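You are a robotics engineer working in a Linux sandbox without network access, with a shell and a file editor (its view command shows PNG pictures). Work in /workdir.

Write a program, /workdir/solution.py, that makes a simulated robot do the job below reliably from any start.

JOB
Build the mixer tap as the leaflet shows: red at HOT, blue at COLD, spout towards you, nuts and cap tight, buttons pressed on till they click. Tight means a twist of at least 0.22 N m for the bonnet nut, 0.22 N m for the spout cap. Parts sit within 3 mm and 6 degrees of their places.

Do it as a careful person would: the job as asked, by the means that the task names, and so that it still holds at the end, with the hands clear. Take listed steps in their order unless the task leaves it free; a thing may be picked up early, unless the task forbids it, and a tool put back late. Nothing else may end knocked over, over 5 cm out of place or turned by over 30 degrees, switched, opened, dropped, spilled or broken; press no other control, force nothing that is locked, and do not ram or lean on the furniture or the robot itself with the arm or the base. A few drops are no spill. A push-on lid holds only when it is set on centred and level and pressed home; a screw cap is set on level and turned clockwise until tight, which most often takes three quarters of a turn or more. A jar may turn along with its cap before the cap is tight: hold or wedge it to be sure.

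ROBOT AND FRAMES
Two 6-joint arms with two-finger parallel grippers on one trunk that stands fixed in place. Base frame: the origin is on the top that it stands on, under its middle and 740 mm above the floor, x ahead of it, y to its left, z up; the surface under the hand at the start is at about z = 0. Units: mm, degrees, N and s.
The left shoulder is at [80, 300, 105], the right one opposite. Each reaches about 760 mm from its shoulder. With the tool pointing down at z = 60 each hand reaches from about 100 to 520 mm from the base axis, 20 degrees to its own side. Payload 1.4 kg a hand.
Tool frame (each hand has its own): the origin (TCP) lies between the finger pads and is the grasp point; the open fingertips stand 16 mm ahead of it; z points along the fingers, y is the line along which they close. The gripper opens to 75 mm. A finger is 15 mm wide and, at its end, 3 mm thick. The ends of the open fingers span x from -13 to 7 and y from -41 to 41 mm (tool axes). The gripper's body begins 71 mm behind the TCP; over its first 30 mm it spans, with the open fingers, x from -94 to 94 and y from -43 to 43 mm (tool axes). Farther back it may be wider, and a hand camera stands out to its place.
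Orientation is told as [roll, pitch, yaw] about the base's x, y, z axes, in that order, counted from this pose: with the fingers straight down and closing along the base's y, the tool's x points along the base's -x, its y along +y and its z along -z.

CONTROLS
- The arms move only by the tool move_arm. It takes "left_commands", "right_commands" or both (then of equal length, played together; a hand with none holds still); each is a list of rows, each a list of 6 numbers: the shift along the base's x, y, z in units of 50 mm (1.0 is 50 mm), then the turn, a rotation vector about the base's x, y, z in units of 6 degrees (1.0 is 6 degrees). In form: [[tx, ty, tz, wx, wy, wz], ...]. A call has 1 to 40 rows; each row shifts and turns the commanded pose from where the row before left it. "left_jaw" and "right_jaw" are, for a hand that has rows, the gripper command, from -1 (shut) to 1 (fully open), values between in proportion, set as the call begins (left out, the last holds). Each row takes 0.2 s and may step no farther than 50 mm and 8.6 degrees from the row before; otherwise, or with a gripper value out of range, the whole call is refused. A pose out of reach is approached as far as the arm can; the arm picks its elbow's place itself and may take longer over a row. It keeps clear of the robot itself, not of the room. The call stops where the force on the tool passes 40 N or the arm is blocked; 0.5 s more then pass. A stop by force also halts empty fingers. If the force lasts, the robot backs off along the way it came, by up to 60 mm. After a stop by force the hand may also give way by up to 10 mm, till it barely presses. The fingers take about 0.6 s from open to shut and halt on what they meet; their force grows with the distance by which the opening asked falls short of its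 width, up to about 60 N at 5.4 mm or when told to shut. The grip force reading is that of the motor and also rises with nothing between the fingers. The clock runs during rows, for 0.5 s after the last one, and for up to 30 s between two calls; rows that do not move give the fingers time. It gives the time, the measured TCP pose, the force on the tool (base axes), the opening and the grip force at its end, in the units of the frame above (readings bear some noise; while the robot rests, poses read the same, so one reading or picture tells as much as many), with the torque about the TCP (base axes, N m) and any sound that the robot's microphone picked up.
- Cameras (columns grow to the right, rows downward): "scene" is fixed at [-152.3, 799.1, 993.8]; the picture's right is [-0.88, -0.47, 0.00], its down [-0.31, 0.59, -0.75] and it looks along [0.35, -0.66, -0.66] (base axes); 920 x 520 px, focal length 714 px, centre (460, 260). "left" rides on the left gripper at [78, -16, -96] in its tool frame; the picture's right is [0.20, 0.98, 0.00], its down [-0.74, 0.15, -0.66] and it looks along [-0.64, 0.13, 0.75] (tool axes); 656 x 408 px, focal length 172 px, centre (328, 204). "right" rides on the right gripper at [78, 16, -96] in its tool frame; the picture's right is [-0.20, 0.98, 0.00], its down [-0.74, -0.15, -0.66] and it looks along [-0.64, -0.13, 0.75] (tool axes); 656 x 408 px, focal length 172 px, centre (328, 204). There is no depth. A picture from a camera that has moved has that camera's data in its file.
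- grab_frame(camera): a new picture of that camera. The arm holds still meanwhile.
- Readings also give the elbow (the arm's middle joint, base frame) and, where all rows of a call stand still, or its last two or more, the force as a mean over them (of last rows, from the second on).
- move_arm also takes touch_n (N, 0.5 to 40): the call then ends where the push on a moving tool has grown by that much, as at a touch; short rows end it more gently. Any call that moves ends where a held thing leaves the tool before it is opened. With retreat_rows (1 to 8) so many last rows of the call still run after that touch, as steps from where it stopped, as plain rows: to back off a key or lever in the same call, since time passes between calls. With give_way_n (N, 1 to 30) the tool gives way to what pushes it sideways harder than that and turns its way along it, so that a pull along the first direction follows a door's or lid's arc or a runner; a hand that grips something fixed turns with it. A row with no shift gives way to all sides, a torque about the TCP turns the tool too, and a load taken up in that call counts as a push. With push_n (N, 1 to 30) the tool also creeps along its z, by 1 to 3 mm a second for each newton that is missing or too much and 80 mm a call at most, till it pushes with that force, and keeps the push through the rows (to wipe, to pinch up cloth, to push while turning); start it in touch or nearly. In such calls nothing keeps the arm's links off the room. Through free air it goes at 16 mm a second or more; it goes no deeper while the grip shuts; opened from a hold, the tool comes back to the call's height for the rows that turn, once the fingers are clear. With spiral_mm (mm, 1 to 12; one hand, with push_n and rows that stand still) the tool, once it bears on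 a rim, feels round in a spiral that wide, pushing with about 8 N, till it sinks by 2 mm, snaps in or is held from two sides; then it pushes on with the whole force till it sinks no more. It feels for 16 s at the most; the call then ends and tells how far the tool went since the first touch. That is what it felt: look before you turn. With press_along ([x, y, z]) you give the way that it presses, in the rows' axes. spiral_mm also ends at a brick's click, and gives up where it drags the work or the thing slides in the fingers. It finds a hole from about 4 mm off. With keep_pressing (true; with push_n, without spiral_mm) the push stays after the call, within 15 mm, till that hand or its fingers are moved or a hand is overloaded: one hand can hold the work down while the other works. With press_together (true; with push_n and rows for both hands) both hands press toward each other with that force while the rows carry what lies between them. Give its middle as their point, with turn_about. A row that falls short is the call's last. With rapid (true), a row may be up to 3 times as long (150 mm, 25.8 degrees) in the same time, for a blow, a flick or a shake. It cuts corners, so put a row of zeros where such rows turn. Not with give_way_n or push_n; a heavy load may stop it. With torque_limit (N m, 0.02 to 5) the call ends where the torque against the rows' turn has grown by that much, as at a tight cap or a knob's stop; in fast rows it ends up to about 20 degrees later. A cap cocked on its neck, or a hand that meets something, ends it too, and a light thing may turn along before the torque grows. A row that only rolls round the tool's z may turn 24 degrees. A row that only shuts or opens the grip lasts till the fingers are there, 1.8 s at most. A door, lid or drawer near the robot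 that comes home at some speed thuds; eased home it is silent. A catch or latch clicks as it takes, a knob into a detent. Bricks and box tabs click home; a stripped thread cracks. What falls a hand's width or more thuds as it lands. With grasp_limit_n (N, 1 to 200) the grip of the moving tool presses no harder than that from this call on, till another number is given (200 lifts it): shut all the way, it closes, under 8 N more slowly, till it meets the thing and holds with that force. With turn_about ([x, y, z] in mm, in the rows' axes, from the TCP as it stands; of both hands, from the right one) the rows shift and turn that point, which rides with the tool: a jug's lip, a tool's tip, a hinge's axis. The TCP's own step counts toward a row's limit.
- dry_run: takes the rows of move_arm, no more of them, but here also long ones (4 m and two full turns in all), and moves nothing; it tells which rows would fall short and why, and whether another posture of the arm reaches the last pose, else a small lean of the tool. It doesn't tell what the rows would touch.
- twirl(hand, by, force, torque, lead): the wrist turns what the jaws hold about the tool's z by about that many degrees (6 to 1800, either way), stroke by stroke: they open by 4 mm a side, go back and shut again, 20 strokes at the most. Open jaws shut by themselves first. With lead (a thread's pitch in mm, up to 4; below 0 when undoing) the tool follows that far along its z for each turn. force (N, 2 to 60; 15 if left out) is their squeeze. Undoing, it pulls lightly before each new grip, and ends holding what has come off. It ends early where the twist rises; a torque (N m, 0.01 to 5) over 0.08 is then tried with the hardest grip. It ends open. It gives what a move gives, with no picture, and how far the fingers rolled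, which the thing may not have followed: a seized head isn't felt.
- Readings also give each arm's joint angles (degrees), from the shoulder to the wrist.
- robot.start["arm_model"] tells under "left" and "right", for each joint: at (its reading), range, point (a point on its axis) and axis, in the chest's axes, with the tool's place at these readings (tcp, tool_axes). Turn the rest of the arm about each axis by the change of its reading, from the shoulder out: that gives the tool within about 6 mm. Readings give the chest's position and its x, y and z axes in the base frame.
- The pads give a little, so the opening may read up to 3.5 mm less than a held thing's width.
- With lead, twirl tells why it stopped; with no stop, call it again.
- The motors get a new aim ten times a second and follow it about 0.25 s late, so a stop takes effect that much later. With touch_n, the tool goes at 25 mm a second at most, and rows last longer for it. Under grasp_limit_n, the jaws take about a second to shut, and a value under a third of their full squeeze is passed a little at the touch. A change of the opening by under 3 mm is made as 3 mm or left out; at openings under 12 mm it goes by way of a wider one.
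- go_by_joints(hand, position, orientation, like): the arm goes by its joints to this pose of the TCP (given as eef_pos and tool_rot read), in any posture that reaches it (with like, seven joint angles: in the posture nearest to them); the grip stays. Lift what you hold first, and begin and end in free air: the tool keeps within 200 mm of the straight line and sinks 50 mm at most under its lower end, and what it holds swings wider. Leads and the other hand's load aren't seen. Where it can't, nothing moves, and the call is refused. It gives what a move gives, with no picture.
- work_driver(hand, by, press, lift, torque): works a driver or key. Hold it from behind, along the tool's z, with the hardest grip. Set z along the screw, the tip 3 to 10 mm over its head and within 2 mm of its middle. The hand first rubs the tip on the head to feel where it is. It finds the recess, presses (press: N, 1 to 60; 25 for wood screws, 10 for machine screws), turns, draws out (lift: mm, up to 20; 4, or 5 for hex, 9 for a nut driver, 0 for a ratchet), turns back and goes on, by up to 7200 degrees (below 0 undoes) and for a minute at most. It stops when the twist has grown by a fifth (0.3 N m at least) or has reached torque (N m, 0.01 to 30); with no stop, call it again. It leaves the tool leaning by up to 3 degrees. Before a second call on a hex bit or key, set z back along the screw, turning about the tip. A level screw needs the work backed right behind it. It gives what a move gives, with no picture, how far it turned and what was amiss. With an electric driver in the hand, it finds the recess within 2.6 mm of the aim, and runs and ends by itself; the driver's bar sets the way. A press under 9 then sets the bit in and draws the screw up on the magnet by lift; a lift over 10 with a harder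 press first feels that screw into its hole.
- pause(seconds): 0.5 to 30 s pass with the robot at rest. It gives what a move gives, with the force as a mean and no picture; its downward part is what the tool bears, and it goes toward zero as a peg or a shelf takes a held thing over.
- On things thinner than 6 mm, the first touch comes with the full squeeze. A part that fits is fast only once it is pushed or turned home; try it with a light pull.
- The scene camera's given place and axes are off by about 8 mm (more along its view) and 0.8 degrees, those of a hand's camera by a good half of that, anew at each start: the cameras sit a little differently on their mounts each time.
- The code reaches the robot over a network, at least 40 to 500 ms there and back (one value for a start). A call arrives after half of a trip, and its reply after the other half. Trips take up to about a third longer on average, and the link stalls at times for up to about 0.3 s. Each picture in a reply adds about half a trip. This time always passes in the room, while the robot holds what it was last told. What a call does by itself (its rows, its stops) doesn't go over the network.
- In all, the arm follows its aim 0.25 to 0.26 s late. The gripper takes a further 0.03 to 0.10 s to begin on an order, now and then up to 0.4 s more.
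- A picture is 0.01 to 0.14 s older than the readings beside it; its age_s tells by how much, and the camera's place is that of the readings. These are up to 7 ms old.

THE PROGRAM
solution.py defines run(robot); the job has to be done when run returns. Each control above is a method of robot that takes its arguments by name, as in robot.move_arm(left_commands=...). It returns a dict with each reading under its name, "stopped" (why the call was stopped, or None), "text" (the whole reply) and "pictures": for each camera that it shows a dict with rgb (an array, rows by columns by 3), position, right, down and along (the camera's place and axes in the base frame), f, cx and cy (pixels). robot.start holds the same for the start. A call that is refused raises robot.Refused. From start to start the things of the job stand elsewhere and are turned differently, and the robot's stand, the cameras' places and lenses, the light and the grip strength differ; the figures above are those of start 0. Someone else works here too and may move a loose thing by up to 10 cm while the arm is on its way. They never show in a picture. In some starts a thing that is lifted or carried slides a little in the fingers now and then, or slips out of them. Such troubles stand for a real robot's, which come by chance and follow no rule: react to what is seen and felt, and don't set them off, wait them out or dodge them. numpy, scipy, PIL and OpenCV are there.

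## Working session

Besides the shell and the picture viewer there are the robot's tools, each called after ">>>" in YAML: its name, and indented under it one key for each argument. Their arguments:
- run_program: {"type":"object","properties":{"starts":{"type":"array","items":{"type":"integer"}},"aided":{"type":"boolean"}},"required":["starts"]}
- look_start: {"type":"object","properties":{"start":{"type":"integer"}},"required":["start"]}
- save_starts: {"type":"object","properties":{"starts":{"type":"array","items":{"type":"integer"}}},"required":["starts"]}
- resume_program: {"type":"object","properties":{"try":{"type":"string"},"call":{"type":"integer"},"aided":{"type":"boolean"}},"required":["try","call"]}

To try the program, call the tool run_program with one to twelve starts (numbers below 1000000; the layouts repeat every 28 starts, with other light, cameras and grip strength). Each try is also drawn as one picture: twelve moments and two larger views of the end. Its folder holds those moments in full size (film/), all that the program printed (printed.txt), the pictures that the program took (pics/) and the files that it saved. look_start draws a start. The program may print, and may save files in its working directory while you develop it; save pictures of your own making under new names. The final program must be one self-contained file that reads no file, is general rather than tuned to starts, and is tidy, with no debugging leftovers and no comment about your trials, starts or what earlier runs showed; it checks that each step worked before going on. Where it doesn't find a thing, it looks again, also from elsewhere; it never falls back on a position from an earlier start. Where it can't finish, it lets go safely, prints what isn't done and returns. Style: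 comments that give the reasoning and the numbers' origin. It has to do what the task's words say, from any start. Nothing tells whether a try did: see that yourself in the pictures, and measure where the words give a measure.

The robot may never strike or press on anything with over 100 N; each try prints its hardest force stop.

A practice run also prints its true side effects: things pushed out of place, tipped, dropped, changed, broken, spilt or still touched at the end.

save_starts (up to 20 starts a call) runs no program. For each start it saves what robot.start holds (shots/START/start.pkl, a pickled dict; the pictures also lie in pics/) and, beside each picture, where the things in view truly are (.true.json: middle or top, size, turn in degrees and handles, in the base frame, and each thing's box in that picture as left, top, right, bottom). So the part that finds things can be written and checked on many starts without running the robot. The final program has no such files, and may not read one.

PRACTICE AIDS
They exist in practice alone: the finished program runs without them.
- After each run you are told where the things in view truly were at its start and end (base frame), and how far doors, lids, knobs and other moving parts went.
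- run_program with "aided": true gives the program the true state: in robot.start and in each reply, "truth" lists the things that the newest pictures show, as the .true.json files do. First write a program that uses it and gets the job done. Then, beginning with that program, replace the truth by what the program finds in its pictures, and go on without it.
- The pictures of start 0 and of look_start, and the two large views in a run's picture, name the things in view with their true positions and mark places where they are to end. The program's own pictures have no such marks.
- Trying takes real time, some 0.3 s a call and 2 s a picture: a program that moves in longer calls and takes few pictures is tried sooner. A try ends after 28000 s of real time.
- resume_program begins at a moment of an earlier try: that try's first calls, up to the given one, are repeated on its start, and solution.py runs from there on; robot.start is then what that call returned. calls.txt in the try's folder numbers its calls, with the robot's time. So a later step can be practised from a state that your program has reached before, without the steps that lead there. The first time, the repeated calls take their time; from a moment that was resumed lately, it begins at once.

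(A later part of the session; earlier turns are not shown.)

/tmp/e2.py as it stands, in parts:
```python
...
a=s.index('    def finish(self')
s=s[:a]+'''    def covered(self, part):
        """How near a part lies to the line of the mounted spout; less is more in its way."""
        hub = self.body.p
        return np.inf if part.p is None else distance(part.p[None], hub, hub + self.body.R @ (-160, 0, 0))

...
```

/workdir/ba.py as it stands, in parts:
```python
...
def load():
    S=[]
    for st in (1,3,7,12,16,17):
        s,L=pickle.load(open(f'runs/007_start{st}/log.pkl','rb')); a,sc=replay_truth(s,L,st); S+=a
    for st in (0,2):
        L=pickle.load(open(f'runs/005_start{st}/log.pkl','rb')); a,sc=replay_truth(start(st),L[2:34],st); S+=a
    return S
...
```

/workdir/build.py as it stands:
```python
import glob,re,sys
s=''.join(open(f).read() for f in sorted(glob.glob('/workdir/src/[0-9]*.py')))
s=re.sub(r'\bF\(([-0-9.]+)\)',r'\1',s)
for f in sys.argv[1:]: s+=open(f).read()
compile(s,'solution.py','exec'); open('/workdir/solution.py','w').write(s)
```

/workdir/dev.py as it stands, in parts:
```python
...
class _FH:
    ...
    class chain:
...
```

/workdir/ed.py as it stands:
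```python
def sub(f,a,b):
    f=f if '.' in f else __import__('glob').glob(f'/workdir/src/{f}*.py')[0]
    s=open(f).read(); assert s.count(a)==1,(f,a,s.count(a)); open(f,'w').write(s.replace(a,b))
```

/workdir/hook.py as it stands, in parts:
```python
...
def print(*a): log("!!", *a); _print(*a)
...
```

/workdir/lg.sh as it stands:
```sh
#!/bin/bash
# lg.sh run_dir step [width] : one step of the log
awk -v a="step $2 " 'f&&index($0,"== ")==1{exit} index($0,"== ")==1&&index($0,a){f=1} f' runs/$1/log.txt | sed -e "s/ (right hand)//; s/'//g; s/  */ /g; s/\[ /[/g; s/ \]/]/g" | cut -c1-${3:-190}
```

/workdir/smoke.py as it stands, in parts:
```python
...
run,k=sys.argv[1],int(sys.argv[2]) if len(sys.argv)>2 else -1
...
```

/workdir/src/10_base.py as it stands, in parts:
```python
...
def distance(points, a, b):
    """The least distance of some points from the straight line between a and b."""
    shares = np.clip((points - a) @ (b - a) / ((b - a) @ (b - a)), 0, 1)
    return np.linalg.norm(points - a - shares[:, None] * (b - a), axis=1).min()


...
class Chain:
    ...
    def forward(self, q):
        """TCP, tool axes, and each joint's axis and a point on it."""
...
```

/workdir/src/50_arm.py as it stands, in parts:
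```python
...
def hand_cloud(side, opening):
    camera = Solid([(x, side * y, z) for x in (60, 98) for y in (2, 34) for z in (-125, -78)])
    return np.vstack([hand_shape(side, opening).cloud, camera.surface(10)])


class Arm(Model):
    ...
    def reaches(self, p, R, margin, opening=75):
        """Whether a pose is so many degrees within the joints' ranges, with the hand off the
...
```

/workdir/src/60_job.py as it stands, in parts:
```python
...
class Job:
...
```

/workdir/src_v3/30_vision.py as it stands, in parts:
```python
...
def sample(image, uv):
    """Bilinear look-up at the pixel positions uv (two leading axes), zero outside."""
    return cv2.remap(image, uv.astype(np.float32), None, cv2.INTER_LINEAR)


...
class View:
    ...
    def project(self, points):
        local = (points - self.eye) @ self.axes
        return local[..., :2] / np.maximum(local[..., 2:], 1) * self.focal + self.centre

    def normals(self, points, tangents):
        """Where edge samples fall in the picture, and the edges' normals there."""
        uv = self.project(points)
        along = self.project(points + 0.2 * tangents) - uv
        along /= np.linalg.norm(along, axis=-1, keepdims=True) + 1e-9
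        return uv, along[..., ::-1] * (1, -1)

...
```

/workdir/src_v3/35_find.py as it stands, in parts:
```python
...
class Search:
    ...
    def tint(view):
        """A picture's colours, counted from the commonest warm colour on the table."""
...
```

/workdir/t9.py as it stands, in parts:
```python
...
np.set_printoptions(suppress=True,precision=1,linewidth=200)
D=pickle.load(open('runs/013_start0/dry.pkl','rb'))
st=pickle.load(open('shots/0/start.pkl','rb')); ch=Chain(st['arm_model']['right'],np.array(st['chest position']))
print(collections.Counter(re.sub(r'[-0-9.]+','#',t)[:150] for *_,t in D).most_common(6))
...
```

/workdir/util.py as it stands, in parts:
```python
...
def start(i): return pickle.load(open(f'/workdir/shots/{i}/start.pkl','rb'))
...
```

```bash
cd /workdir; ls -d runs/017*; for d in runs/017*; do echo $d $(ls $d | head -30 | tr '\n' ' ' | cut -c1-150); tail -n 1 $d/log.txt | cut -c1-100; done; df -h /workdir | tail -1; du -sh runs; free -g
```

```text
runs/017_start45
runs/017_start46
runs/017_start47
runs/017_start48
runs/017_start49
runs/017_start50
runs/017_start51
runs/017_start52
runs/017_start62
runs/017_start65
runs/017_start67
runs/017_start70
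runs/017_start45 calls.txt film film.png ground.png log.txt ov pics printed.txt seek1.pkl solution.py state0.pkl state1.pkl state10.pkl state11.pkl state12.pkl state13
END real 2657s [('base plate', array([ 0.2, -0.3, 30.6])), ('deck cover', array([-0.3, -0.4, 35. ]))
runs/017_start46 log.txt ov pics printed.txt solution.py state0.pkl
  69 #38 r place/take 5 {'grasp_limit_n': 40, 'right_jaw': -1.0} tcp [ 16.3 302.2  28. ] F [0.9 2.5 
runs/017_start47 calls.txt film film.png ground.png log.txt ov pics printed.txt solution.py state0.pkl state1.pkl state10.pkl state11.pkl state12.pkl state13.pkl state
END real 2535s [('base plate', array([ 0.2, -0.3, 30.8])), ('deck cover', array([-0.2, -0.1, 35.1]))
runs/017_start48 calls.txt film film.png ground.png log.txt ov pics printed.txt seek1.pkl solution.py state0.pkl state1.pkl state10.pkl state11.pkl state12.pkl state13
END real 2521s [('base plate', array([ 0.3, -0.2, 30.3])), ('deck cover', array([-0.4, -0.3, 35. ]))
runs/017_start49 calls.txt film film.png ground.png log.txt ov pics printed.txt seek1.pkl seek2.pkl seek3.pkl seek4.pkl solution.py state0.pkl state1.pkl state10.pkl s
END real 2445s [('base plate', array([-0.3, -0.1, 31. ])), ('deck cover', array([ 0.2, -0. , 35.2]))
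runs/017_start50 log.txt ov pics printed.txt solution.py
  CAND ['valve seat'] 0 15 [(0.64, 0.76, [230.0, -110.0]), (0.36, 0.36, [92.0, 208.0]), (0.37, 0.23,
runs/017_start51 log.txt ov pics printed.txt solution.py
  CAND ['deck cover'] 0 15 [(0.86, 0.66, [348.0, 32.0]), (0.5, 0.33, [251.0, 42.0]), (0.49, 0.28, [3
runs/017_start52 calls.txt film film.png ground.png log.txt ov pics printed.txt seek1.pkl seek2.pkl solution.py state0.pkl state1.pkl state10.pkl state11.pkl state12.p
END real 2809s [('base plate', array([-0.3, -0.6, 30.3])), ('deck cover', array([-0.2,  0.1, 35.1]))
runs/017_start62 log.txt ov pics printed.txt seek1.pkl solution.py state0.pkl state_seek1.pkl
  99 #58 r align/settle 3  tcp [-0.1 -3.  91.4] F [0.4 0.3 0.6] w 54.3 g 38.0 foot [ 0.3  0.3 78.1]
runs/017_start65 log.txt ov pics printed.txt solution.py state0.pkl
  97 #52 r let_go/withdraw 5  tcp [ 1.9 -5.3 55.9] F [ 1.5 -0.4 -0.5] w 65.4 g 0.0
runs/017_start67 calls.txt film film.png ground.png log.txt ov pics printed.txt seek1.pkl solution.py state0.pkl state1.pkl state10.pkl state11.pkl state12.pkl state13
END real 2725s [('base plate', array([ 0.1,  0.3, 30.6])), ('deck cover', array([-0.5, -0.4, 34.8]))
runs/017_start70 log.txt ov pics printed.txt solution.py state0.pkl
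  98 #53 r place/let_go 4 {'right_jaw': 0.73} tcp [-0.7 -2.3 49.3] F [-0.4 -0.6  1.1] w 65.2 g 0.1
/dev/vda        252G   11G   71G  14% /
8.8G	runs
               total        used        free      shared  buff/cache   available
Mem:               3           0           2           0           0           3
Swap:              0           0           0
```

```bash
cd /workdir; for s in 67 45 47 48 49 52; do echo "--- $s"; grep -E "^!!|SEEK|FALLEN|SPOUT|out of reach" runs/017_start$s/log.txt | sed -e "s/ (right hand)//; s/'//g; s/  */ /g" | cut -c1-330 | uniq | head -40; done
```

```text
--- 67
 1556 #764 r travel/travel 17 tcp [-165.9 -169.4 61.6] F [ 0.4 0.8 -0.2] w 39.6 g 38.4 foot [-166. -169.6 42.7] right hand out of reach, approached as far as the arm can: row 5 (row 5: the arm would meet the robots body; short by 20.0 mm and 1.0 degrees)
!! Trouble: the right hand was stopped on its way (out of reach).
!! Trouble: the spout cap slipped out of the fingers.
 SEEK 1 spout cap [ 140.1 -385.4 19.7] [255, 256, 257, 258, 259, 260, 261, 262, 263, 264, 265, 266, 267, 268, 269, 270]
 1650 #811 r travel/travel 14 {right_jaw: 0.65} tcp [-176.5 -177.4 59.7] F [0.3 1.6 0.5] w 61.8 g 0.1 right hand out of reach, approached as far as the arm can: row 10 (row 10: the arm would meet the robots body; short by 10.0 mm and 3.0 degrees)
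!! Trouble: the right hand was stopped on its way (out of reach).
 1654 #812 r travel/travel 14 {right_jaw: 0.65} tcp [-187.7 -192.9 71.8] F [ 2.9 -2.1 4.1] w 61.5 g 0.1 right hand out of reach, approached as far as the arm can: row 11 (row 11: the arm would meet the robots body; short by 7.0 mm and 0.0 degrees)
!! Trouble: the right hand was stopped on its way (out of reach).
 1656 #813 r travel/travel 10 {right_jaw: 0.65} tcp [-187.4 -192.9 69.6] F [ 0.3 -1.1 1.8] w 61.6 g 0.1 right hand out of reach, approached as far as the arm can: row 3 (row 3: the arm would meet the robots body; short by 9.0 mm and 6.0 degrees)
!! Trouble: the right hand was stopped on its way (out of reach).
 1664 #814 r travel/travel 31 {right_jaw: 0.33} tcp [-187.8 -179.3 77.3] F [-0.3 -0.7 0.2] w 49.7 g 0.2 right hand out of reach, approached as far as the arm can: row 27 (row 27: the arm would meet the robots body; short by 7.0 mm and 0.0 degrees)
!! Trouble: the right hand was stopped on its way (out of reach).
 1674 #817 r approach/settle 3 tcp [-181.4 -191.3 43.1] F [ 0.4 -0.1 1.2] w 61.6 g 0.0 right hand out of reach, approached as far as the arm can: row 1 (row 1: the arm would meet the robots body; short by 10.0 mm and 1.0 degrees)
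!! Trouble: the right hand was stopped on its way (out of reach).
 SPOUT 0.2
 SPOUT -2.7
!! The tap is built.
--- 45
!! Trouble: the valve seat slipped out of the fingers.
 SEEK 1 valve seat [ 267.6 -153.5 69.8] [44, 45, 46]
!! Trouble: the fingers did not close on the valve seat.
 SPOUT -0.1
 SPOUT -3.0
!! The tap is built.
--- 47
 SPOUT 1.5
 SPOUT -1.1
!! The tap is built.
--- 48
!! Trouble: the cold button is not where it was.
 SEEK 1 cold button [ 214.3 -143.1 -0. ] [38, 39, 40]
 221 #140 l travel/travel 14 {left_jaw: -0.15} tcp [-148.3 513.9 97.8] F [0.3 0.6 1.4] w 31.8 g 0.1 left hand out of reach, approached as far as the arm can: row 7 (row 7: the arm would meet the robots body; short by 23.0 mm and 4.0 degrees)
!! Trouble: the left hand was stopped on its way (out of reach).
 SPOUT -0.7
 SPOUT 0.5
 SPOUT -2.1
!! The tap is built.
--- 49
!! Trouble: the bell cover is not where it was.
 SEEK 1 bell cover [ 447.9 -221.3 0.3] [105, 106, 107]
 FALLEN 3 0.49 [ 448.3 -221.4 0.8] axis [-0.01, -0.01, 1.0] hd -1 1s
!! Trouble: the bell cover is not where it was.
 SEEK 2 bell cover [ 408.9 -311.7 0.3] [140, 141, 142]
!! Trouble: the tap knob slipped out of the fingers.
 SEEK 3 tap knob [354.9 158.1 44.3] [170, 171]
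!! Trouble: the diverter slipped out of the fingers.
 SEEK 4 diverter [238.7 1.6 27.6] [223, 224, 225]
 FALLEN 3 0.57 [255.4 -5.1 6.3] axis [0.88, -0.47, 0.1] hd -6 1s
!! Trouble: the hand finds no way to mount the diverter.
!! Giving up: the diverter could not be mounted.
!! Not done: diverter, bearing ring, spout, bearing ring, spout cap.
--- 52
!! Trouble: the cold button is not where it was.
 SEEK 1 cold button [ 215. -241.1 0. ] [81, 82, 83]
!! Trouble: the bonnet nut slipped out of the fingers.
 SEEK 2 bonnet nut [362.8 -95.3 121.4] [87, 88, 89]
 SPOUT -3.7
 SPOUT 0.5
 SPOUT -2.2
!! The tap is built.
```

```bash
cd /workdir; dmesg 2>/dev/null | grep -iE "oom|killed" | tail -8 | cut -c1-200; cat runs/017_start50/printed.txt | tail -3; export OMP_NUM_THREADS=1; /usr/bin/time -v python3 smoke.py 009_start3 2>&1 | grep -E "Maximum res|Elapsed"; python3 -c "
import resource,subprocess
subprocess.run('python3 smoke.py 009_start3 >/dev/null',shell=True); print(resource.getrusage(resource.RUSAGE_CHILDREN).ru_maxrss/1e3,'MB')"
```

```text
562.356 MB
```

```bash
cd /workdir; export OMP_NUM_THREADS=1; python3 - <<'EOF'
from ed import sub
sub('35','''                self.maps[view, colour] = np.dstack([1 / (1 + distance ** 3), view.clear])
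''','''                self.maps[view, colour] = (255 * np.dstack([1 / (1 + distance ** 3), view.clear])).astype(np.uint8)
''')
sub('35','''            found = sample(self.maps[view, colour], local[..., :2] / depth * view.focal + view.centre)
''','''            uv = local[..., :2] / depth * view.focal + view.centre
            found = sample(self.maps[view, colour], uv) / np.float32(255)
''')
EOF
python3 build.py hook.py; cat > mem.py <<'EOF'
import resource,subprocess,sys
subprocess.run(sys.argv[1],shell=True); print(resource.getrusage(resource.RUSAGE_CHILDREN).ru_maxrss/1e3,'MB')
EOF
python3 mem.py 'python3 smoke.py 009_start3 | tail -1'; python3 mem.py 'python3 -c "import solution"'; rm -f log.txt; rm -rf ov __pycache__
```

```text
The tap is built.
393.812 MB
86.2 MB
```

```bash
cd /workdir; export OMP_NUM_THREADS=1; grep -n "\.clear\|\.image\|\.grain\|\.tint" src/*.py hook.py dev.py st.py | cut -c1-150; cat dev.py st.py
```

```text
src/30_vision.py:116:        self.opening, self.tint = hand.opening, None
src/30_vision.py:120:        self.image = cv2.transform(rgb, np.array([[1 / 3] * 3, [1.5, -1.5, 0], [0, 1.5, -1.5]]))
src/30_vision.py:123:        smooth = cv2.GaussianBlur(self.image, (0, 0), 0.6)
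src/30_vision.py:126:        self.grain = np.dstack([xx - yy, 2 * xy]) / (xx + yy + 25)[..., None]
src/30_vision.py:159:        self.clear = 1 - cv2.dilate(covered, np.ones((7, 7))).astype(np.float32)
src/30_vision.py:163:        grain = sample(self.grain, uv)
src/30_vision.py:170:        profile = sample(self.image, uv[:, None] + steps[:, None] * normals[:, None])
src/35_find.py:44:            if view.tint is None:
src/35_find.py:45:                view.tint = self.tint(view)
src/35_find.py:54:        seen = sample(tint, uv)[0][sample(view.clear, uv)[0] > 0.5] if uv.size else np.zeros((0, 3))
src/35_find.py:69:                distance = (((view.tint - middle) / width) ** 2).sum(2)
src/35_find.py:70:                self.maps[view, colour] = (255 * np.dstack([1 / (1 + distance ** 3), view.clear])).astype(np.uint8)
src/35_find.py:113:            shown &= sample(view.clear, view.project(points)[None])[0] > 0.9
src/35_find.py:194:                shown &= sample(view.clear, view.project(points)[None])[0] > 0.9
src/60_job.py:84:        self.room = obstacles.clearance(points)
src/60_job.py:197:            if arm.reaches(place, R, 1) and self.obstacles().clearance(hand_cloud(arm.side, 75) @ R.T + place) >= 5:
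hook.py:74:        pickle.dump(dict(part=self.parts.index(part), views=[(v.number, np.packbits(v.clear > .5)) for v in search.views]), open(f"seek{DEV
from util import *
import glob,time
F=lambda x:x
for f in sorted(glob.glob('/workdir/src/[0-9]*.py')): exec(compile(open(f).read(),f,'exec'))
def overlay(view,sc=2,box=None,dots=True):
    im=cv2.resize(view.rgb,None,fx=sc,fy=sc,interpolation=cv2.INTER_CUBIC); im=(255*(im/255)**0.75).astype(np.uint8)
    for th,m in view.sight.items():
        if not dots: break
        _,uv,n=Scene.drawn(th,m,view); off,tr=view.nearest_edges(uv,n,1.5)
        for (u,w),ok in zip((uv+.5)*sc-.5,(np.abs(off)<.9)&(tr>.3)):
            cv2.circle(im,(int(round(u*8)),int(round(w*8))),6,(0,255,0) if ok else (255,0,255),-1,cv2.LINE_AA,3)
    if box is not None:
        u,w,a,b=box; im=np.pad(im,((400,400),(400,400),(0,0))); u=int(np.clip(u*sc,0,656*sc))+400; w=int(np.clip(w*sc,0,408*sc))+400; im=im[w-b:w+b,u-a:u+a]
    return np.ascontiguousarray(im[::-1,::-1])
class _FH:
    lens=(np.zeros(3),np.eye(3)); q=None; opening=75
    class chain:
        inverse=staticmethod(lambda *a:(None,))
def view_of(d):
    A=d['axes']; v=View(_FH,dict(rgb=d['rgb'],f=d['focal'],cx=d['centre'][0]+.5,cy=d['centre'][1]+.5,position=d['eye'],right=A[:,0],down=A[:,1],along=A[:,2]))
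    v.eye,v.axes=d['eye'],A; return v
from dev import *
def restore(run,k):
    s=pickle.load(open(f'/workdir/runs/{run}/state{k}.pkl','rb'))
    class R: start=s['start']
    j=Job(R); j.ground=s['ground']
    if s['cov'].shape==j.scene.cov.shape: j.scene.cov=s['cov']
    for t,d in zip(j.scene.things,s['things']): t.__dict__.update(d)
    for h,d in zip((j.right,j.left),s['arms']): h.__dict__.update(d); h.note(h.reply)
    return j
_restore0=restore
def restore(run,k):
    j=_restore0(run,k); s=pickle.load(open(f'/workdir/runs/{run}/state{k}.pkl','rb'))
    j.scene.props=[Thing('prop',PROPS[n],p,R) for n,p,R in s.get('props',[])]
    return j
```

```bash
cd /workdir; export OMP_NUM_THREADS=1; python3 - <<'EOF'
from ed import sub
sub('30','''        self.image = cv2.transform(rgb, np.array([[1 / 3] * 3, [1.5, -1.5, 0], [0, 1.5, -1.5]]))
''','''        image = cv2.transform(rgb, np.array([[1 / 3] * 3, [1.5, -1.5, 0], [0, 1.5, -1.5]]))
''')
sub('30','cv2.GaussianBlur(self.image, (0, 0), 0.6)','cv2.GaussianBlur(image, (0, 0), 0.6)')
sub('30','''        self.grain = np.dstack([xx - yy, 2 * xy]) / (xx + yy + 25)[..., None]
''','''        grain = np.dstack([xx - yy, 2 * xy]) / (xx + yy + 25)[..., None]
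        # Whole numbers take half the memory.
        self.image, self.grain = (16 * image).astype(np.int16), (1000 * grain).astype(np.int16)
''')
sub('30','1 - cv2.dilate(covered, np.ones((7, 7))).astype(np.float32)','1 - cv2.dilate(covered, np.ones((7, 7)))')
sub('30','grain = sample(self.grain, uv)\n','grain = sample(self.grain, uv) / np.float32(1000)\n')
sub('30','steps[:, None] * normals[:, None])\n','steps[:, None] * normals[:, None]) / 16\n')
sub('35','view.tint = self.tint(view)','view.tint = self.tint(view).astype(np.float16)')
sub('35','sample(view.clear, uv)[0] > 0.5]','sample(view.clear, uv)[0] > 0]')
sub('35','''            shown &= sample(view.clear, view.project(points)[None])[0] > 0.9
            if shown.sum() > 0.25''','''            shown &= sample(view.clear, view.project(points)[None])[0] > 0
            if shown.sum() > 0.25''')
sub('35','[0] > 0.9','[0] > 0')
sub('35','''(255 * np.dstack([1 / (1 + distance ** 3), view.clear])).astype(np.uint8)''','''(255 / (1 + distance ** 3)).astype(np.uint8)''')
sub('35','''            found = sample(self.maps[view, colour], uv) / np.float32(255)
            yield found[..., 0], found[..., 1] * (250 ** 2 / (local * local).sum(2)) ** 1.5''','''            yield (sample(self.maps[view, colour], uv) / np.float32(255),
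                   sample(view.clear, uv) * (250 ** 2 / (local * local).sum(2)) ** 1.5)''')
EOF
python3 build.py hook.py; python3 /tmp/m1.py 2>&1 | grep -v -E "==|PLAN" | awk '{printf "%s; ", $0}' | cut -c1-600; grep CAND /tmp/smoke/log.txt | head -8 | cut -c1-150
```

```text
find_body (130, 130); review (186, 185); find (226, 234); find (227, 239); find (233, 246); find (235, 246); find (235, 246); find (249, 255); find (249, 255); find (245, 255); find (244, 259); find (244, 259); find (247, 259); find (247, 259); find (252, 267); find (259, 272); find (259, 272); find (262, 272); find (263, 272); find (263, 273); find (263, 273); review (263, 273); find (253, 273); find (253, 273); survey (253, 273); do (253, 273); do (253, 273); do (253, 273); do (253, 273); do (254, 273); do (254, 273); do (254, 273); do (254, 273); do (254, 273); do (254, 273); do (254, 273);
  CAND ['base plate'] 14 15 [(0.82, 0.46, [332.0, 108.0]), (0.47, 0.27, [232.0, 107.0]), (0.53, 0.21, [303.0, 108.0])]
  CAND ['deck cover'] 0 15 [(0.94, 0.74, [276.0, 24.0]), (0.53, 0.45, [179.0, 15.0]), (0.62, 0.29, [247.0, 22.0])]
  CAND ['spout'] 8 15 [(0.76, 0.54, [457.0, -381.0]), (0.63, 0.11, [318.0, 416.0]), (0.63, 0.1, [414.0, -226.0])]
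  CAND ['bell cover'] 0 15 [(0.94, 0.49, [419.0, -226.0]), (0.97, 0.4, [418.0, -295.0]), (0.48, 0.27, [144.0, -386.0])]
  CAND ['bell cover'] 0 15 [(0.97, 0.4, [418.0, -295.0]), (0.48, 0.27, [144.0, -386.0]), (0.51, 0.22, [360.0, 186.0])]
  CAND ['tap knob'] 0 15 [(0.59, 0.37, [373.0, 183.0]), (0.37, 0.44, [140.0, -392.0]), (0.41, 0.35, [586.0, 182.0])]
  CAND ['tap knob'] 0 15 [(0.37, 0.44, [140.0, -392.0]), (0.41, 0.35, [586.0, 182.0]), (0.23, 0.12, [60.0, -495.0])]
  CAND ['spout cap'] 0 15 [(1.27, 0.72, [140.0, -390.0]), (0.88, 0.34, [590.0, 179.0]), (0.85, 0.17, [51.0, -495.0])]
```

```bash
cd /workdir; ./lg.sh 017_start67 18 250 | grep -v settle | head -70 | cut -c1-200; grep -l dry_run *.py runs/*/solution.py | head
```

```text
== spout cap 0.0 step 18 call 754 real 2229s
 PLAN right spout cap [143. -386.4 -0.4] [10.2 0. 10. 20.]
 1543 #755 r travel/travel 19 {right_jaw: 0.65} tcp [-187.7 -199.2 45.2] F [0.6 -0.1 -0.8] w 62.5 g 0.0
 LOOK 248 take/approach spout cap sup 0.82 at [-188.9 -196.9 -0.5] tilt [0. 0.] hd -0.4 sw -0.18 
 1546 #757 r take/approach 5 tcp [-188.4 -197.9 22.8] F [0.2 -0.8 -0.2] w 62.5 g 0.1
 LOOK 249 take/approach spout cap sup 0.82 at [-188.9 -197. -0.5] tilt [0. 0.] hd -0.4 sw -0.17 
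 1552 #761 r place/take 5 {grasp_limit_n: 40, right_jaw: -1.0} tcp [-188.6 -196.2 18.6] F [0.3 0.7 0.4] w 39.6 g 37.8
 1553 #762 r place/take 4 tcp [-188.7 -196.2 31.6] F [0.3 -0.5 -1.5] w 39.6 g 37.8 foot [-189.1 -196.2 12.5]
 LOOK 250 place/take spout cap sup 0.82 at [-189.2 -196.3 12.8] tilt [-1.2 -0.4] hd -0.4 sw -0.24 inhand [0.2 -0.3 18.9] 0.8 
 1556 #764 r travel/travel 17 tcp [-165.9 -169.4 61.6] F [0.4 0.8 -0.2] w 39.6 g 38.4 foot [-166. -169.6 42.7] right hand out of reach, approached as far as the arm can: row 5 (row 5: the arm would me
!! Trouble: the right hand was stopped on its way (out of reach).
 1558 #765 r travel/travel 9 tcp [-186.3 -197. 32.6] F [-0.3 0. 0.1] w 39.6 g 38.4 foot [-186.5 -197.3 13.7]
 LOOK 251 recover/set_down spout cap sup 0.82 at [-186.2 -197. 13.8] tilt [-1. -0.2] hd -1.3 sw -0.24 inhand [0.2 -0.4 18.9] 1.0 
 1562 #768 r set_down/touch 6 {touch_n: 6} tcp [-188.3 -195.7 18.8] F [-0.8 -0.2 2.2] w 39.6 g 37.8 foot [-188.8 -196.1 -0.1] stopped in row 5: TOUCH
 1564 #769 r set_down/let_go 4 {right_jaw: 0.33} tcp [-188.4 -195.7 18.7] F [0.7 0. -0.7] w 49.7 g 0.0
 1566 #770 r let_go/withdraw 5 tcp [-189.4 -195.1 45.3] F [0.6 -0.4 0.1] w 49.7 g 0.0
 LOOK 252 recover/set_down spout cap sup 0.88 at [-189.2 -196.1 -0.5] tilt [-0. -0.] hd -0.0 sw -0.14 
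 PLAN right spout cap [142.7 -385.6 -0.5] [16. 0. 10. 40.]
 1569 #772 r travel/travel 7 {right_jaw: 0.65} tcp [-188.7 -197.8 41.7] F [-0.1 0.1 1.3] w 61.6 g 0.0
 LOOK 253 take/approach spout cap sup 0.91 at [-189.2 -196.3 -0.5] tilt [-0. -0.] hd -0.0 sw -0.11 
 1572 #774 r take/approach 5 tcp [-189.1 -197.3 20.9] F [-0.1 0.8 0.3] w 61.6 g 0.0
 LOOK 254 take/approach spout cap sup 0.79 at [-189.1 -196.2 -0.4] tilt [-0. -0.] hd -0.0 sw -0.12 
 1576 #777 r place/take 5 {grasp_limit_n: 40, right_jaw: -1.0} tcp [-188.3 -195.7 17.7] F [0.6 -0.6 0.5] w 39.6 g 38.5
 1578 #778 r place/take 4 tcp [-190.6 -195.6 37.8] F [0.9 0.3 11.3] w 10.0 g 3.2 foot [-191.7 -195.8 19.7] stopped in row 4: the held thing left the tool
!! Trouble: the spout cap slipped out of the fingers.
 1582 #779 r travel/travel 11 {right_jaw: 1.0} tcp [-152.4 -235. 148.1] F [-0.3 0.8 0.1] w 74.8 g 0.2
 LOOK 255 <genexpr>/view_from 
 1586 #781 r travel/travel 16 {right_jaw: 1.0} tcp [-0.8 -13.9 154.1] F [-0.6 0.2 1.1] w 74.8 g 0.0
 LOOK 256 <genexpr>/view_from 
 1590 #783 r travel/travel 13 {right_jaw: 1.0} tcp [0.5 97.1 155.6] F [-1.5 -0.5 -1.] w 74.8 g 0.1
 LOOK 257 <genexpr>/view_from {bearing ring: 0.36}
 1594 #785 r travel/travel 10 {right_jaw: 1.0} tcp [71.9 165.6 148.8] F [-1.9 -1.1 -1.8] w 74.8 g 0.1
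 LOOK 258 <genexpr>/view_from 
 1598 #787 r travel/travel 13 {right_jaw: 1.0} tcp [-106.1 125.4 150.] F [1.2 1.2 1.2] w 74.8 g 0.0
 LOOK 259 <genexpr>/view_from 
 1602 #789 r travel/travel 12 {right_jaw: 1.0} tcp [-137.4 -32. 151.3] F [0.9 -0.4 1.] w 74.8 g 0.0
 LOOK 260 <genexpr>/view_from 
 1606 #791 r travel/travel 12 {right_jaw: 1.0} tcp [-123.7 -182.1 148.2] F [-1.2 1.1 0.2] w 74.8 g 0.0
 LOOK 261 <genexpr>/view_from 
 1610 #793 r travel/travel 11 {right_jaw: 1.0} tcp [8.5 -181.7 148.] F [0. 0.5 -0.9] w 74.8 g 0.1
 LOOK 262 <genexpr>/view_from 
 1613 #795 r travel/travel 11 {right_jaw: 1.0} tcp [119.1 -155.7 150.1] F [-0.1 -0.2 -0.7] w 74.8 g 0.1
 LOOK 263 <genexpr>/view_from 
 1617 #797 r travel/travel 12 {right_jaw: 1.0} tcp [101.9 -4.5 154.3] F [-2.2 0.3 -0.6] w 74.8 g 0.0
 LOOK 264 <genexpr>/view_from 
 1621 #799 r travel/travel 15 {right_jaw: 1.0} tcp [-98.2 -111.2 162.] F [-0.4 -0.3 -0.9] w 74.8 g 0.2
 LOOK 265 <genexpr>/view_from 
 1627 #801 l travel/travel 19 {left_jaw: 1.0} tcp [146.6 354.1 142.] F [-1.4 0.4 -0.9] w 74.8 g 0.1
 LOOK 266 <genexpr>/view_from 
 1631 #803 l travel/travel 12 {left_jaw: 1.0} tcp [5.6 387.2 140.5] F [-0.1 -0.6 0.1] w 74.8 g 0.1
 LOOK 267 <genexpr>/view_from 
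 1635 #805 l travel/travel 14 {left_jaw: 1.0} tcp [-25.2 246.2 141.7] F [-1. 1.2 -1.2] w 74.8 g 0.0
 LOOK 268 <genexpr>/view_from {bell cover: 0.28}
 1639 #807 l travel/travel 12 {left_jaw: 1.0} tcp [-124.8 379.6 139.5] F [0.2 -0.6 0.8] w 74.8 g 0.0
 LOOK 269 <genexpr>/view_from 
 1643 #809 l travel/travel 14 {left_jaw: 1.0} tcp [-109.6 598.5 165.4] F [-0.2 0.2 -0.2] w 74.8 g 0.1
 LOOK 270 <genexpr>/view_from 
 SEEK 1 spout cap [140.1 -385.4 19.7] [255, 256, 257, 258, 259, 260, 261, 262, 263, 264, 265, 266, 267, 268, 269, 270]
 CAND [spout cap] 0 16 [(1.22, 0.68, [144.0, -377.0]), (0.8, 0.15, [46.0, -497.0]), (0.94, 0.14, [448.0, 433.0])]
 PLAN right spout cap [143.9 -377.3 -0.] [22.5 -15. 30. 300.]
 1650 #811 r travel/travel 14 {right_jaw: 0.65} tcp [-176.5 -177.4 59.7] F [0.3 1.6 0.5] w 61.8 g 0.1 right hand out of reach, approached as far as the arm can: row 10 (row 10: the arm would meet the 
!! Trouble: the right hand was stopped on its way (out of reach).
 PLAN right spout cap [143.9 -377.3 -0.] [26.3 -20. 50. 295.]
 1654 #812 r travel/travel 14 {right_jaw: 0.65} tcp [-187.7 -192.9 71.8] F [2.9 -2.1 4.1] w 61.5 g 0.1 right hand out of reach, approached as far as the arm can: row 11 (row 11: the arm would meet the
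!! Trouble: the right hand was stopped on its way (out of reach).
 PLAN right spout cap [143.9 -377.3 -0.] [27.5 -15. 30. 300.]
 1656 #813 r travel/travel 10 {right_jaw: 0.65} tcp [-187.4 -192.9 69.6] F [0.3 -1.1 1.8] w 61.6 g 0.1 right hand out of reach, approached as far as the arm can: row 3 (row 3: the arm would meet the r
!! Trouble: the right hand was stopped on its way (out of reach).
 PLAN right spout cap [143.9 -377.3 -0.] [28.3 10. 285. 40.]
 1664 #814 r travel/travel 31 {right_jaw: 0.33} tcp [-187.8 -179.3 77.3] F [-0.3 -0.7 0.2] w 49.7 g 0.2 right hand out of reach, approached as far as the arm can: row 27 (row 27: the arm would meet th
ex6.py
solution.py
runs/012_start0/solution.py
runs/013_start0/solution.py
runs/014_start30/solution.py
runs/014_start32/solution.py
runs/014_start33/solution.py
runs/014_start34/solution.py
runs/014_start36/solution.py
runs/014_start37/solution.py
```

```bash
cd /workdir; ./lg.sh 017_start49 14 250 | grep -v settle | head -75 | cut -c1-190
```

```text
== diverter 0.0 step 14 call 670 real 1974s
 PLAN right diverter [256.1 208.6 6.] None
 PLAN left diverter [256.1 208.6 6.] [15.6 0. 335. 355.]
 PLAN right diverter [256.1 208.6 6.] [28. 30. 70. 60.]
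 1343 #671 r travel/park 10 tcp [-82.5 -108. 159.3] F [0.3 -0.3 -0.6] w 50.5 g 0.0
 1347 #672 l travel/travel 16 {left_jaw: -0.01} tcp [-58.1 395.4 58.5] F [0.2 -0.7 0.6] w 35.9 g 0.1
 LOOK 220 take/approach diverter sup 0.85 at [-61. 397.7 6.] tilt [0. 0.] hd 0.5 sw 0.23 
 1349 #674 l take/approach 4 tcp [-59.7 396.6 41.9] F [0.5 0.5 0.8] w 35.9 g 0.1
 LOOK 221 take/approach diverter sup 0.85 at [-61. 397.7 6.] tilt [0. 0.] hd 0.4 sw 0.22 
 1355 #678 l relay/take 5 {grasp_limit_n: 40, left_jaw: -1.0} tcp [-61.1 397.7 37.9] F [0.7 -1.4 1.1] w 13.7 g 33.0
 1356 #679 l relay/take 4 tcp [-61.2 398.1 50.9] F [0.7 0.6 -0.9] w 13.7 g 32.5 foot [-61.2 398.2 19.]
 LOOK 222 relay/take diverter sup 0.88 at [-62. 398.8 19.2] tilt [1.1 -0.6] hd 0.6 sw -0.07 inhand [0.3 0.3 32.] -0.7 
 1360 #681 l travel/travel 16 tcp [-75.7 190.2 59.6] F [-0.6 1.4 0.2] w 0.0 g 40.1 foot [-75.8 190.5 27.6] stopped in row 14 (left hand): the held thing left the tool
!! Trouble: the diverter slipped out of the fingers.
 1366 #682 l travel/park 23 tcp [-113.5 599.6 162.9] F [-1.3 -0.7 -1.3] w 0.0 g 40.0
 1371 #683 r travel/travel 25 {right_jaw: 1.0} tcp [-84.9 176.5 149.3] F [-0.2 -1.6 -0.5] w 75.0 g 0.1
 LOOK 223 <genexpr>/view_from 
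 1376 #685 r travel/travel 17 {right_jaw: 1.0} tcp [-85.3 173.2 150.7] F [1.4 1.1 -0.1] w 75.0 g 0.1
 LOOK 224 <genexpr>/view_from 
 1381 #687 r travel/travel 17 {right_jaw: 1.0} tcp [-84.7 173.8 148.6] F [0.6 0.8 0.7] w 75.0 g 0.0
 LOOK 225 <genexpr>/view_from 
 SEEK 4 diverter [238.7 1.6 27.6] [223, 224, 225]
 CAND [diverter] 0 3 [(0.82, 0.29, [400.0, -244.0]), (0.83, 0.27, [410.0, -250.0]), (0.89, 0.17, [262.0, -12.0])]
 CAND [diverter] 6 3 [(0.84, 0.16, [262.0, -11.0]), (0.35, 0.18, [238.0, 245.0]), (0.23, 0.09, [351.0, 265.0])]
 FALLEN 3 0.57 [255.4 -5.1 6.3] axis [0.88, -0.47, 0.1] hd -6 1s
 PLAN right diverter [255. -5.4 7.7] None
 PLAN left diverter [255. -5.4 7.7] None
 PLAN right diverter [255. -5.4 7.7] None
 PLAN left diverter [255. -5.4 7.7] None
 PLAN right diverter [255. -5.4 7.7] [63.8 -65. 145. 60.]
 1391 #689 r travel/travel 32 {right_jaw: -0.33} tcp [-31.7 178.4 38.7] F [-0.5 0.2 0.8] w 24.0 g 0.1
 LOOK 226 take/approach diverter sup 0.89 at [-59.7 183.4 7.7] tilt [51.1 -25.9] hd -26.2 sw -0.43 {bonnet nut: 0.14, tap knob: 0.29}
 1395 #693 r take/approach 4 tcp [-31.7 174.2 22.2] F [1.1 0.6 -0.4] w 24.0 g 0.1
 LOOK 227 take/approach diverter sup 0.76 at [-59.7 183.4 7.7] tilt [51.1 -25.9] hd -26.1 sw -0.40 {bonnet nut: 0.09}
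 1400 #697 r relay/take 5 {grasp_limit_n: 40, right_jaw: -1.0} tcp [-33.4 172.6 19.5] F [0.7 0.2 0.4] w 13.7 g 32.9
 1402 #698 r relay/take 4 tcp [-34.5 173.1 33.1] F [0.6 0.3 -0.4] w 13.7 g 32.7 foot [-60.9 183.7 21.3]
 LOOK 228 relay/take diverter sup 0.82 at [-60.1 183. 20.8] tilt [51.1 -25.8] hd -25.9 sw -0.34 inhand [-21.1 -0.2 22.1] 65.1 {bonnet nut: 0.05, tap knob: 0.22}
 1408 #700 r travel/travel 22 tcp [-89.9 165.1 32.1] F [-0.5 -0.3 0.] w 13.7 g 33.0 foot [-75.4 189.6 20.9]
 LOOK 229 relay/set_down diverter sup 0.94 at [-77.6 189. 21.7] tilt [-29. -49.4] hd -120.3 sw -0.48 inhand [-20.9 -0.2 22.2] 65.2 {deck cover: 0.39, bonnet nut: 0.22, hot button: 0.35}
 1411 #703 r set_down/touch 6 {touch_n: 6} tcp [-90.2 163.4 20.] F [-0.1 -0.2 4.5] w 13.7 g 32.8 foot [-75.6 187.6 8.6] stopped in row 5: TOUCH
 1413 #704 r set_down/let_go 4 {right_jaw: -0.33} tcp [-90.2 163.5 20.2] F [0.2 -0.6 -0.8] w 24.6 g 0.1
 1415 #705 r let_go/withdraw 5 tcp [-90.4 162.3 38.7] F [-0.3 0.4 -1.2] w 24.6 g 0.0
 LOOK 230 relay/set_down diverter sup 0.85 at [-77.2 188.7 7.8] tilt [-28.1 -49.8] hd -117.7 sw -0.41 {deck cover: 0.39, bonnet nut: 0.15, hot button: 0.29}
 PLAN right diverter [237.3 -0.2 7.8] None
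 PLAN left diverter [237.3 -0.2 7.8] None
 PLAN right diverter [237.3 -0.2 7.8] None
 PLAN left diverter [237.3 -0.2 7.8] None
 PLAN right diverter [237.3 -0.2 7.8] [38.9 -50. 145. 60.]
 1419 #707 r travel/travel 9 {right_jaw: -0.01} tcp [-93.9 160.5 35.6] F [0.6 -0.1 0.9] w 36.6 g 0.0
 LOOK 231 take/approach diverter sup 0.88 at [-77.2 188.6 7.7] tilt [-28.3 -49.7] hd -117.7 sw -0.36 {deck cover: 0.27}
 1421 #709 r take/approach 4 tcp [-92.8 161.5 20.4] F [-0.2 0.4 1.2] w 36.6 g 0.0
 LOOK 232 take/approach diverter sup 0.78 at [-77.3 188.4 7.9] tilt [-28.5 -49.6] hd -118.0 sw -0.36 {base plate: 0.29}
 1425 #712 r relay/take 5 {grasp_limit_n: 40, right_jaw: -1.0} tcp [-92.2 162.3 19.2] F [-0.7 -1.3 2.] w 13.5 g 31.2
 1426 #713 r relay/take 4 tcp [-91.9 164.1 34.5] F [0.9 0.3 -0.6] w 13.5 g 31.5 foot [-77.1 190.4 23.3]
 LOOK 233 relay/take diverter sup 0.52 at [-76.5 189.3 22.8] tilt [-28.5 -49.6] hd -118.0 sw 0.04 inhand [-17.2 -0.1 27.] 49.9 {deck cover: 0.32, bell cover: 0.4}
 1429 #715 r travel/travel 9 tcp [-90.3 161.6 30.1] F [0.1 0.5 0.7] w 13.5 g 31.6 foot [-74.7 187.8 20.5]
 LOOK 234 relay/set_down diverter sup 0.55 at [-75.9 189.2 20.8] tilt [-29.1 -49.4] hd -120.6 sw 0.12 inhand [-17.2 -0.2 27.] 50.0 {deck cover: 0.3, bell cover: 0.37}
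 1433 #718 r set_down/touch 6 {touch_n: 6} tcp [-91. 163.3 18.9] F [0.4 -0.7 -0.6] w 13.5 g 31.2 foot [-75.4 189.6 9.3] stopped in row 5: TOUCH
 1434 #719 r set_down/let_go 4 {right_jaw: -0.33} tcp [-90.4 162.7 19.1] F [-0.1 -1.3 -0.1] w 24.4 g 0.1
 1436 #720 r let_go/withdraw 5 tcp [-90.4 161.1 36.5] F [0. 1.4 -0.9] w 24.4 g 0.1
 LOOK 235 relay/set_down diverter sup 0.85 at [-71.6 190.2 7.5] tilt [-28.8 -49.5] hd -118.5 sw 0.02 {base plate: 0.27, deck cover: 0.39, bell cover: 0.34}
 PLAN right diverter [242.9 1.3 7.5] None
!! Trouble: the hand finds no way to mount the diverter.
 PLAN right diverter [242.9 1.3 7.5] None
 PLAN left diverter [242.9 1.3 7.5] None
 PLAN right diverter [242.9 1.3 7.5] None
 PLAN left diverter [242.9 1.3 7.5] None
 PLAN right diverter [242.9 1.3 7.5] [50.3 -50. 145. 60.]
 1440 #722 r travel/travel 9 {right_jaw: -0.01} tcp [-90.2 162.1 36.2] F [-0.4 0.1 0.2] w 36.4 g 0.0
 LOOK 236 take/approach diverter sup 0.8 at [-72.1 189.7 7.5] tilt [-28.9 -49.4] hd -118.5 sw 0.00 {deck cover: 0.24, bell cover: 0.36}
 1443 #724 r take/approach 4 tcp [-87.1 160.9 22.2] F [0.1 0.9 0.] w 36.4 g 0.1
 LOOK 237 take/approach diverter sup 0.76 at [-72.4 189.4 7.6] tilt [-28.9 -49.4] hd -118.5 sw -0.01 {base plate: 0.33}
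 1450 #729 r relay/take 5 {grasp_limit_n: 40, right_jaw: -1.0} tcp [-88.3 163. 18.8] F [0.6 -0.6 0.4] w 13.7 g 32.2
 1451 #730 r relay/take 4 tcp [-87.5 165.3 33.5] F [0.8 -0.4 -1.6] w 13.7 g 32.4 foot [-71.9 191.9 22.4]
 LOOK 238 relay/take diverter sup 0.54 at [-71.4 190.1 20.8] tilt [-28.8 -49.5] hd -118.3 sw -0.67 inhand [-16.7 -0.1 28.] 49.9 {deck cover: 0.23, bell cover: 0.4}
```

```bash
cd /workdir; cat ex6.py | head -70; ls runs/012_start0 runs/013_start0; head -c 1500 runs/013_start0/log.txt; cat t12.py
```

```text
import pickle
def run(robot):
    j=Job(robot); a=j.right; rng=np.random.default_rng(1); out=[]
    a.go(a.line(np.array([260.,-300,100]),attitude(0,0),30))
    p0,R0=a.read
    while len(out)<1500:
        r,b,z=rng.uniform(70,175),rng.uniform(-30,30),(rng.uniform(17,45) if rng.random()<.5 else rng.uniform(45,170))
        p=np.array([60+r*np.cos(b*RAD),-300+r*np.sin(b*RAD),z]); yaw=b+rng.uniform(-117,117); lean=rng.choice([0,0,0,10,-10,-20,20])
        R=attitude(yaw,lean); q=a.joints_for(p,R,1)
        if q is None: continue
        pm=np.array([60+260*np.cos(b*RAD),-300+260*np.sin(b*RAD),min(z,100)])
        rows=[np.r_[(pm-p0)/50,turn_of(attitude(b,0)@R0.T)/6].tolist(),np.r_[0,0,0,turn_of(R@attitude(b,0).T)/6].tolist(),np.r_[(p-pm)/50,0,0,0].tolist()]
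        try: t=robot.dry_run(right_commands=rows)['text']
        except Exception as e: t='EXC '+str(e)
        out.append((p,R,q,yaw-b,lean,t))
    pickle.dump(out,open('dry.pkl','wb'))
runs/012_start0:
calls.txt
dry.pkl
film
film.png
pics
printed.txt
solution.py

runs/013_start0:
calls.txt
dry.pkl
film
film.png
pics
printed.txt
solution.py
# plan + routes for a part put on a grid of awkward places
from st import *
import sys
np.set_printoptions(suppress=True,precision=0,linewidth=220)
run,k,name=sys.argv[1],int(sys.argv[2]),sys.argv[3]
j=restore(run,k); arm=j.right; arm.wall=-490
part=[p for p in j.parts if p.name==name and p.loose][0]; kind=KINDS[name]; _,post,home=LEAFLET[k]
for o in j.parts:
    if o.loose and o is not part: o.p=None
j.ground[:]=np.where(j.ground>50,j.ground,0)
axis=j.body.p+j.body.R@(0,post,0); depth=max(home,kind.lowest); p0,R0=arm.p.copy(),arm.R.copy()
def route(a,b,op,load=False):
    arm.p,arm.R=a; arm.opening=op; arm.load=None
    if load:
        keep=part.p,part.R; at,R=load; part.p,part.R,part.hand=(part.p-at)@R,R.T@part.R,arm; arm.load=part
    try: r=len(arm.route(*b,j.obstacles(),op))
    except Trouble as e: r='FAIL'
    if load: part.p,part.R=keep; part.hand=arm.load=None
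    return r
for r,b in [(85,0),(85,-40),(85,40),(92,-20),(92,70),(92,-70),(100,0),(120,-47),(120,-80),(160,-55),(200,-42),(260,-32),(400,-20),(440,-15)]:
    part.p=np.array([60+r*np.cos(b*RAD),-300+r*np.sin(b*RAD),0.]); t=time.time()
    goal=axis+depth*UP,j.body.R,kind.gates[0]+9-depth,kind.lean
    pl=j.plan(arm,part,*goal); tgt=axis+(kind.gates[0]+9)*UP; how='direct'
    if pl is None:
        spot=j.relay_spot(part); pl=j.plan(arm,part,spot,part.R,15,min(40,kind.lean+25)); tgt=spot+12*UP; how='relay'
    if pl is None: print(r,b,part.p,'NO PLAN'); continue
    g=grasp_pose(kind,part.p,pl.take,pl.lean); op=kind.width+10
    print(r,b,part.p,how,np.array(pl),route((p0,R0),(g[0]+hover(part)*UP,g[1]),op),route((g[0]+15*UP,g[1]),grasp_pose(kind,tgt,pl.put,pl.lean),kind.width,g),f'{time.time()-t:.1f}s')head: cannot open 'runs/013_start0/log.txt' for reading: No such file or directory
```

```bash
cd /workdir; export OMP_NUM_THREADS=1; cat > t14.py <<'EOF'
from st import *
import re,collections
np.set_printoptions(suppress=True,precision=0,linewidth=200)
st=pickle.load(open('shots/0/start.pkl','rb'))
class R: start=st
j=Job(R); a=j.right
D=pickle.load(open('runs/013_start0/dry.pkl','rb'))
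print(collections.Counter(re.sub(r'[\d.]+','#',d[5])[:170] for d in D).most_common(8))
rows=[]
for p,Rr,q,yaw,lean,t in D:
    bad="robot's body" in t and 'row 3' in t; other='row' in t and not bad
    at,tool,axes,(base,shoulder,elbow,pitch,yw,_)=a.chain.forward(q); pts=hand_cloud(1,75)@tool.T+at
    rows.append((bad,other,a.reaches(p,Rr,0),distance(pts,shoulder*(1,1,0),shoulder),distance(pts,shoulder,elbow),p[2],np.linalg.norm(p[:2]-(60,-300)),yaw,lean))
rows=np.array(rows,float); ok=rows[:,1]==0
print(collections.Counter(map(tuple,rows[ok][:,[0,2]])))
print(rows[ok&(rows[:,0]==1)&(rows[:,2]==1)][:,3:])
print(a.chain.points, a.chain.limits)
EOF
python3 t14.py; grep -n "^76[45]\|^81[1-7]" runs/017_start67/calls.txt | cut -c1-300
```

```text
[('every row is in reach', 830), ("right hand would fall short: row # (row #: the arm would meet the robot's body; short by # mm and # degrees; no clear posture reaches the last pose from here; it does wit", 411), ("right hand would fall short: row # (row #: the arm would meet the robot's body; short by # mm and # degrees; no clear posture reaches the last pose from here)", 258), ("right hand would fall short: row # (row #: the arm would meet the robot's body; short by # mm and # degrees; another posture of the arm reaches the last pose)", 1)]
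Counter({(np.float64(1.0), np.float64(0.0)): 664, (np.float64(1.0), np.float64(1.0)): 6})
[[ 49.  49.  74. 110.  53.   0.]
 [ 66.  70.  32. 151. 106. -20.]
 [ 50.  51.  27.  99. -41.   0.]
 [ 71.  76.  29. 168. 114. -20.]
 [ 53.  55.  37. 135. 103. -20.]
 [ 59.  66.  17. 137.  87. -20.]]
[[  60. -300.   64.]
 [  80. -300.  105.]
 [ 191. -300.  345.]
 [ 442. -299.  371.]
 [ 482. -298.  298.]
 [ 442. -298.  262.]] [[-148.  173.]
 [ -88.  118.]
 [   2.  175.]
 [ -88.   88.]
 [   2.  178.]
 [-118.  118.]]
764:764 1555.5 s move_arm
765:765 1558.3 s move_arm
811:811 1649.5 s move_arm
812:812 1653.5 s move_arm
813:813 1656.0 s move_arm
814:814 1664.4 s move_arm
815:815 1672.0 s move_arm
816:816 1672.3 s grab_frame
817:817 1673.5 s move_arm
```

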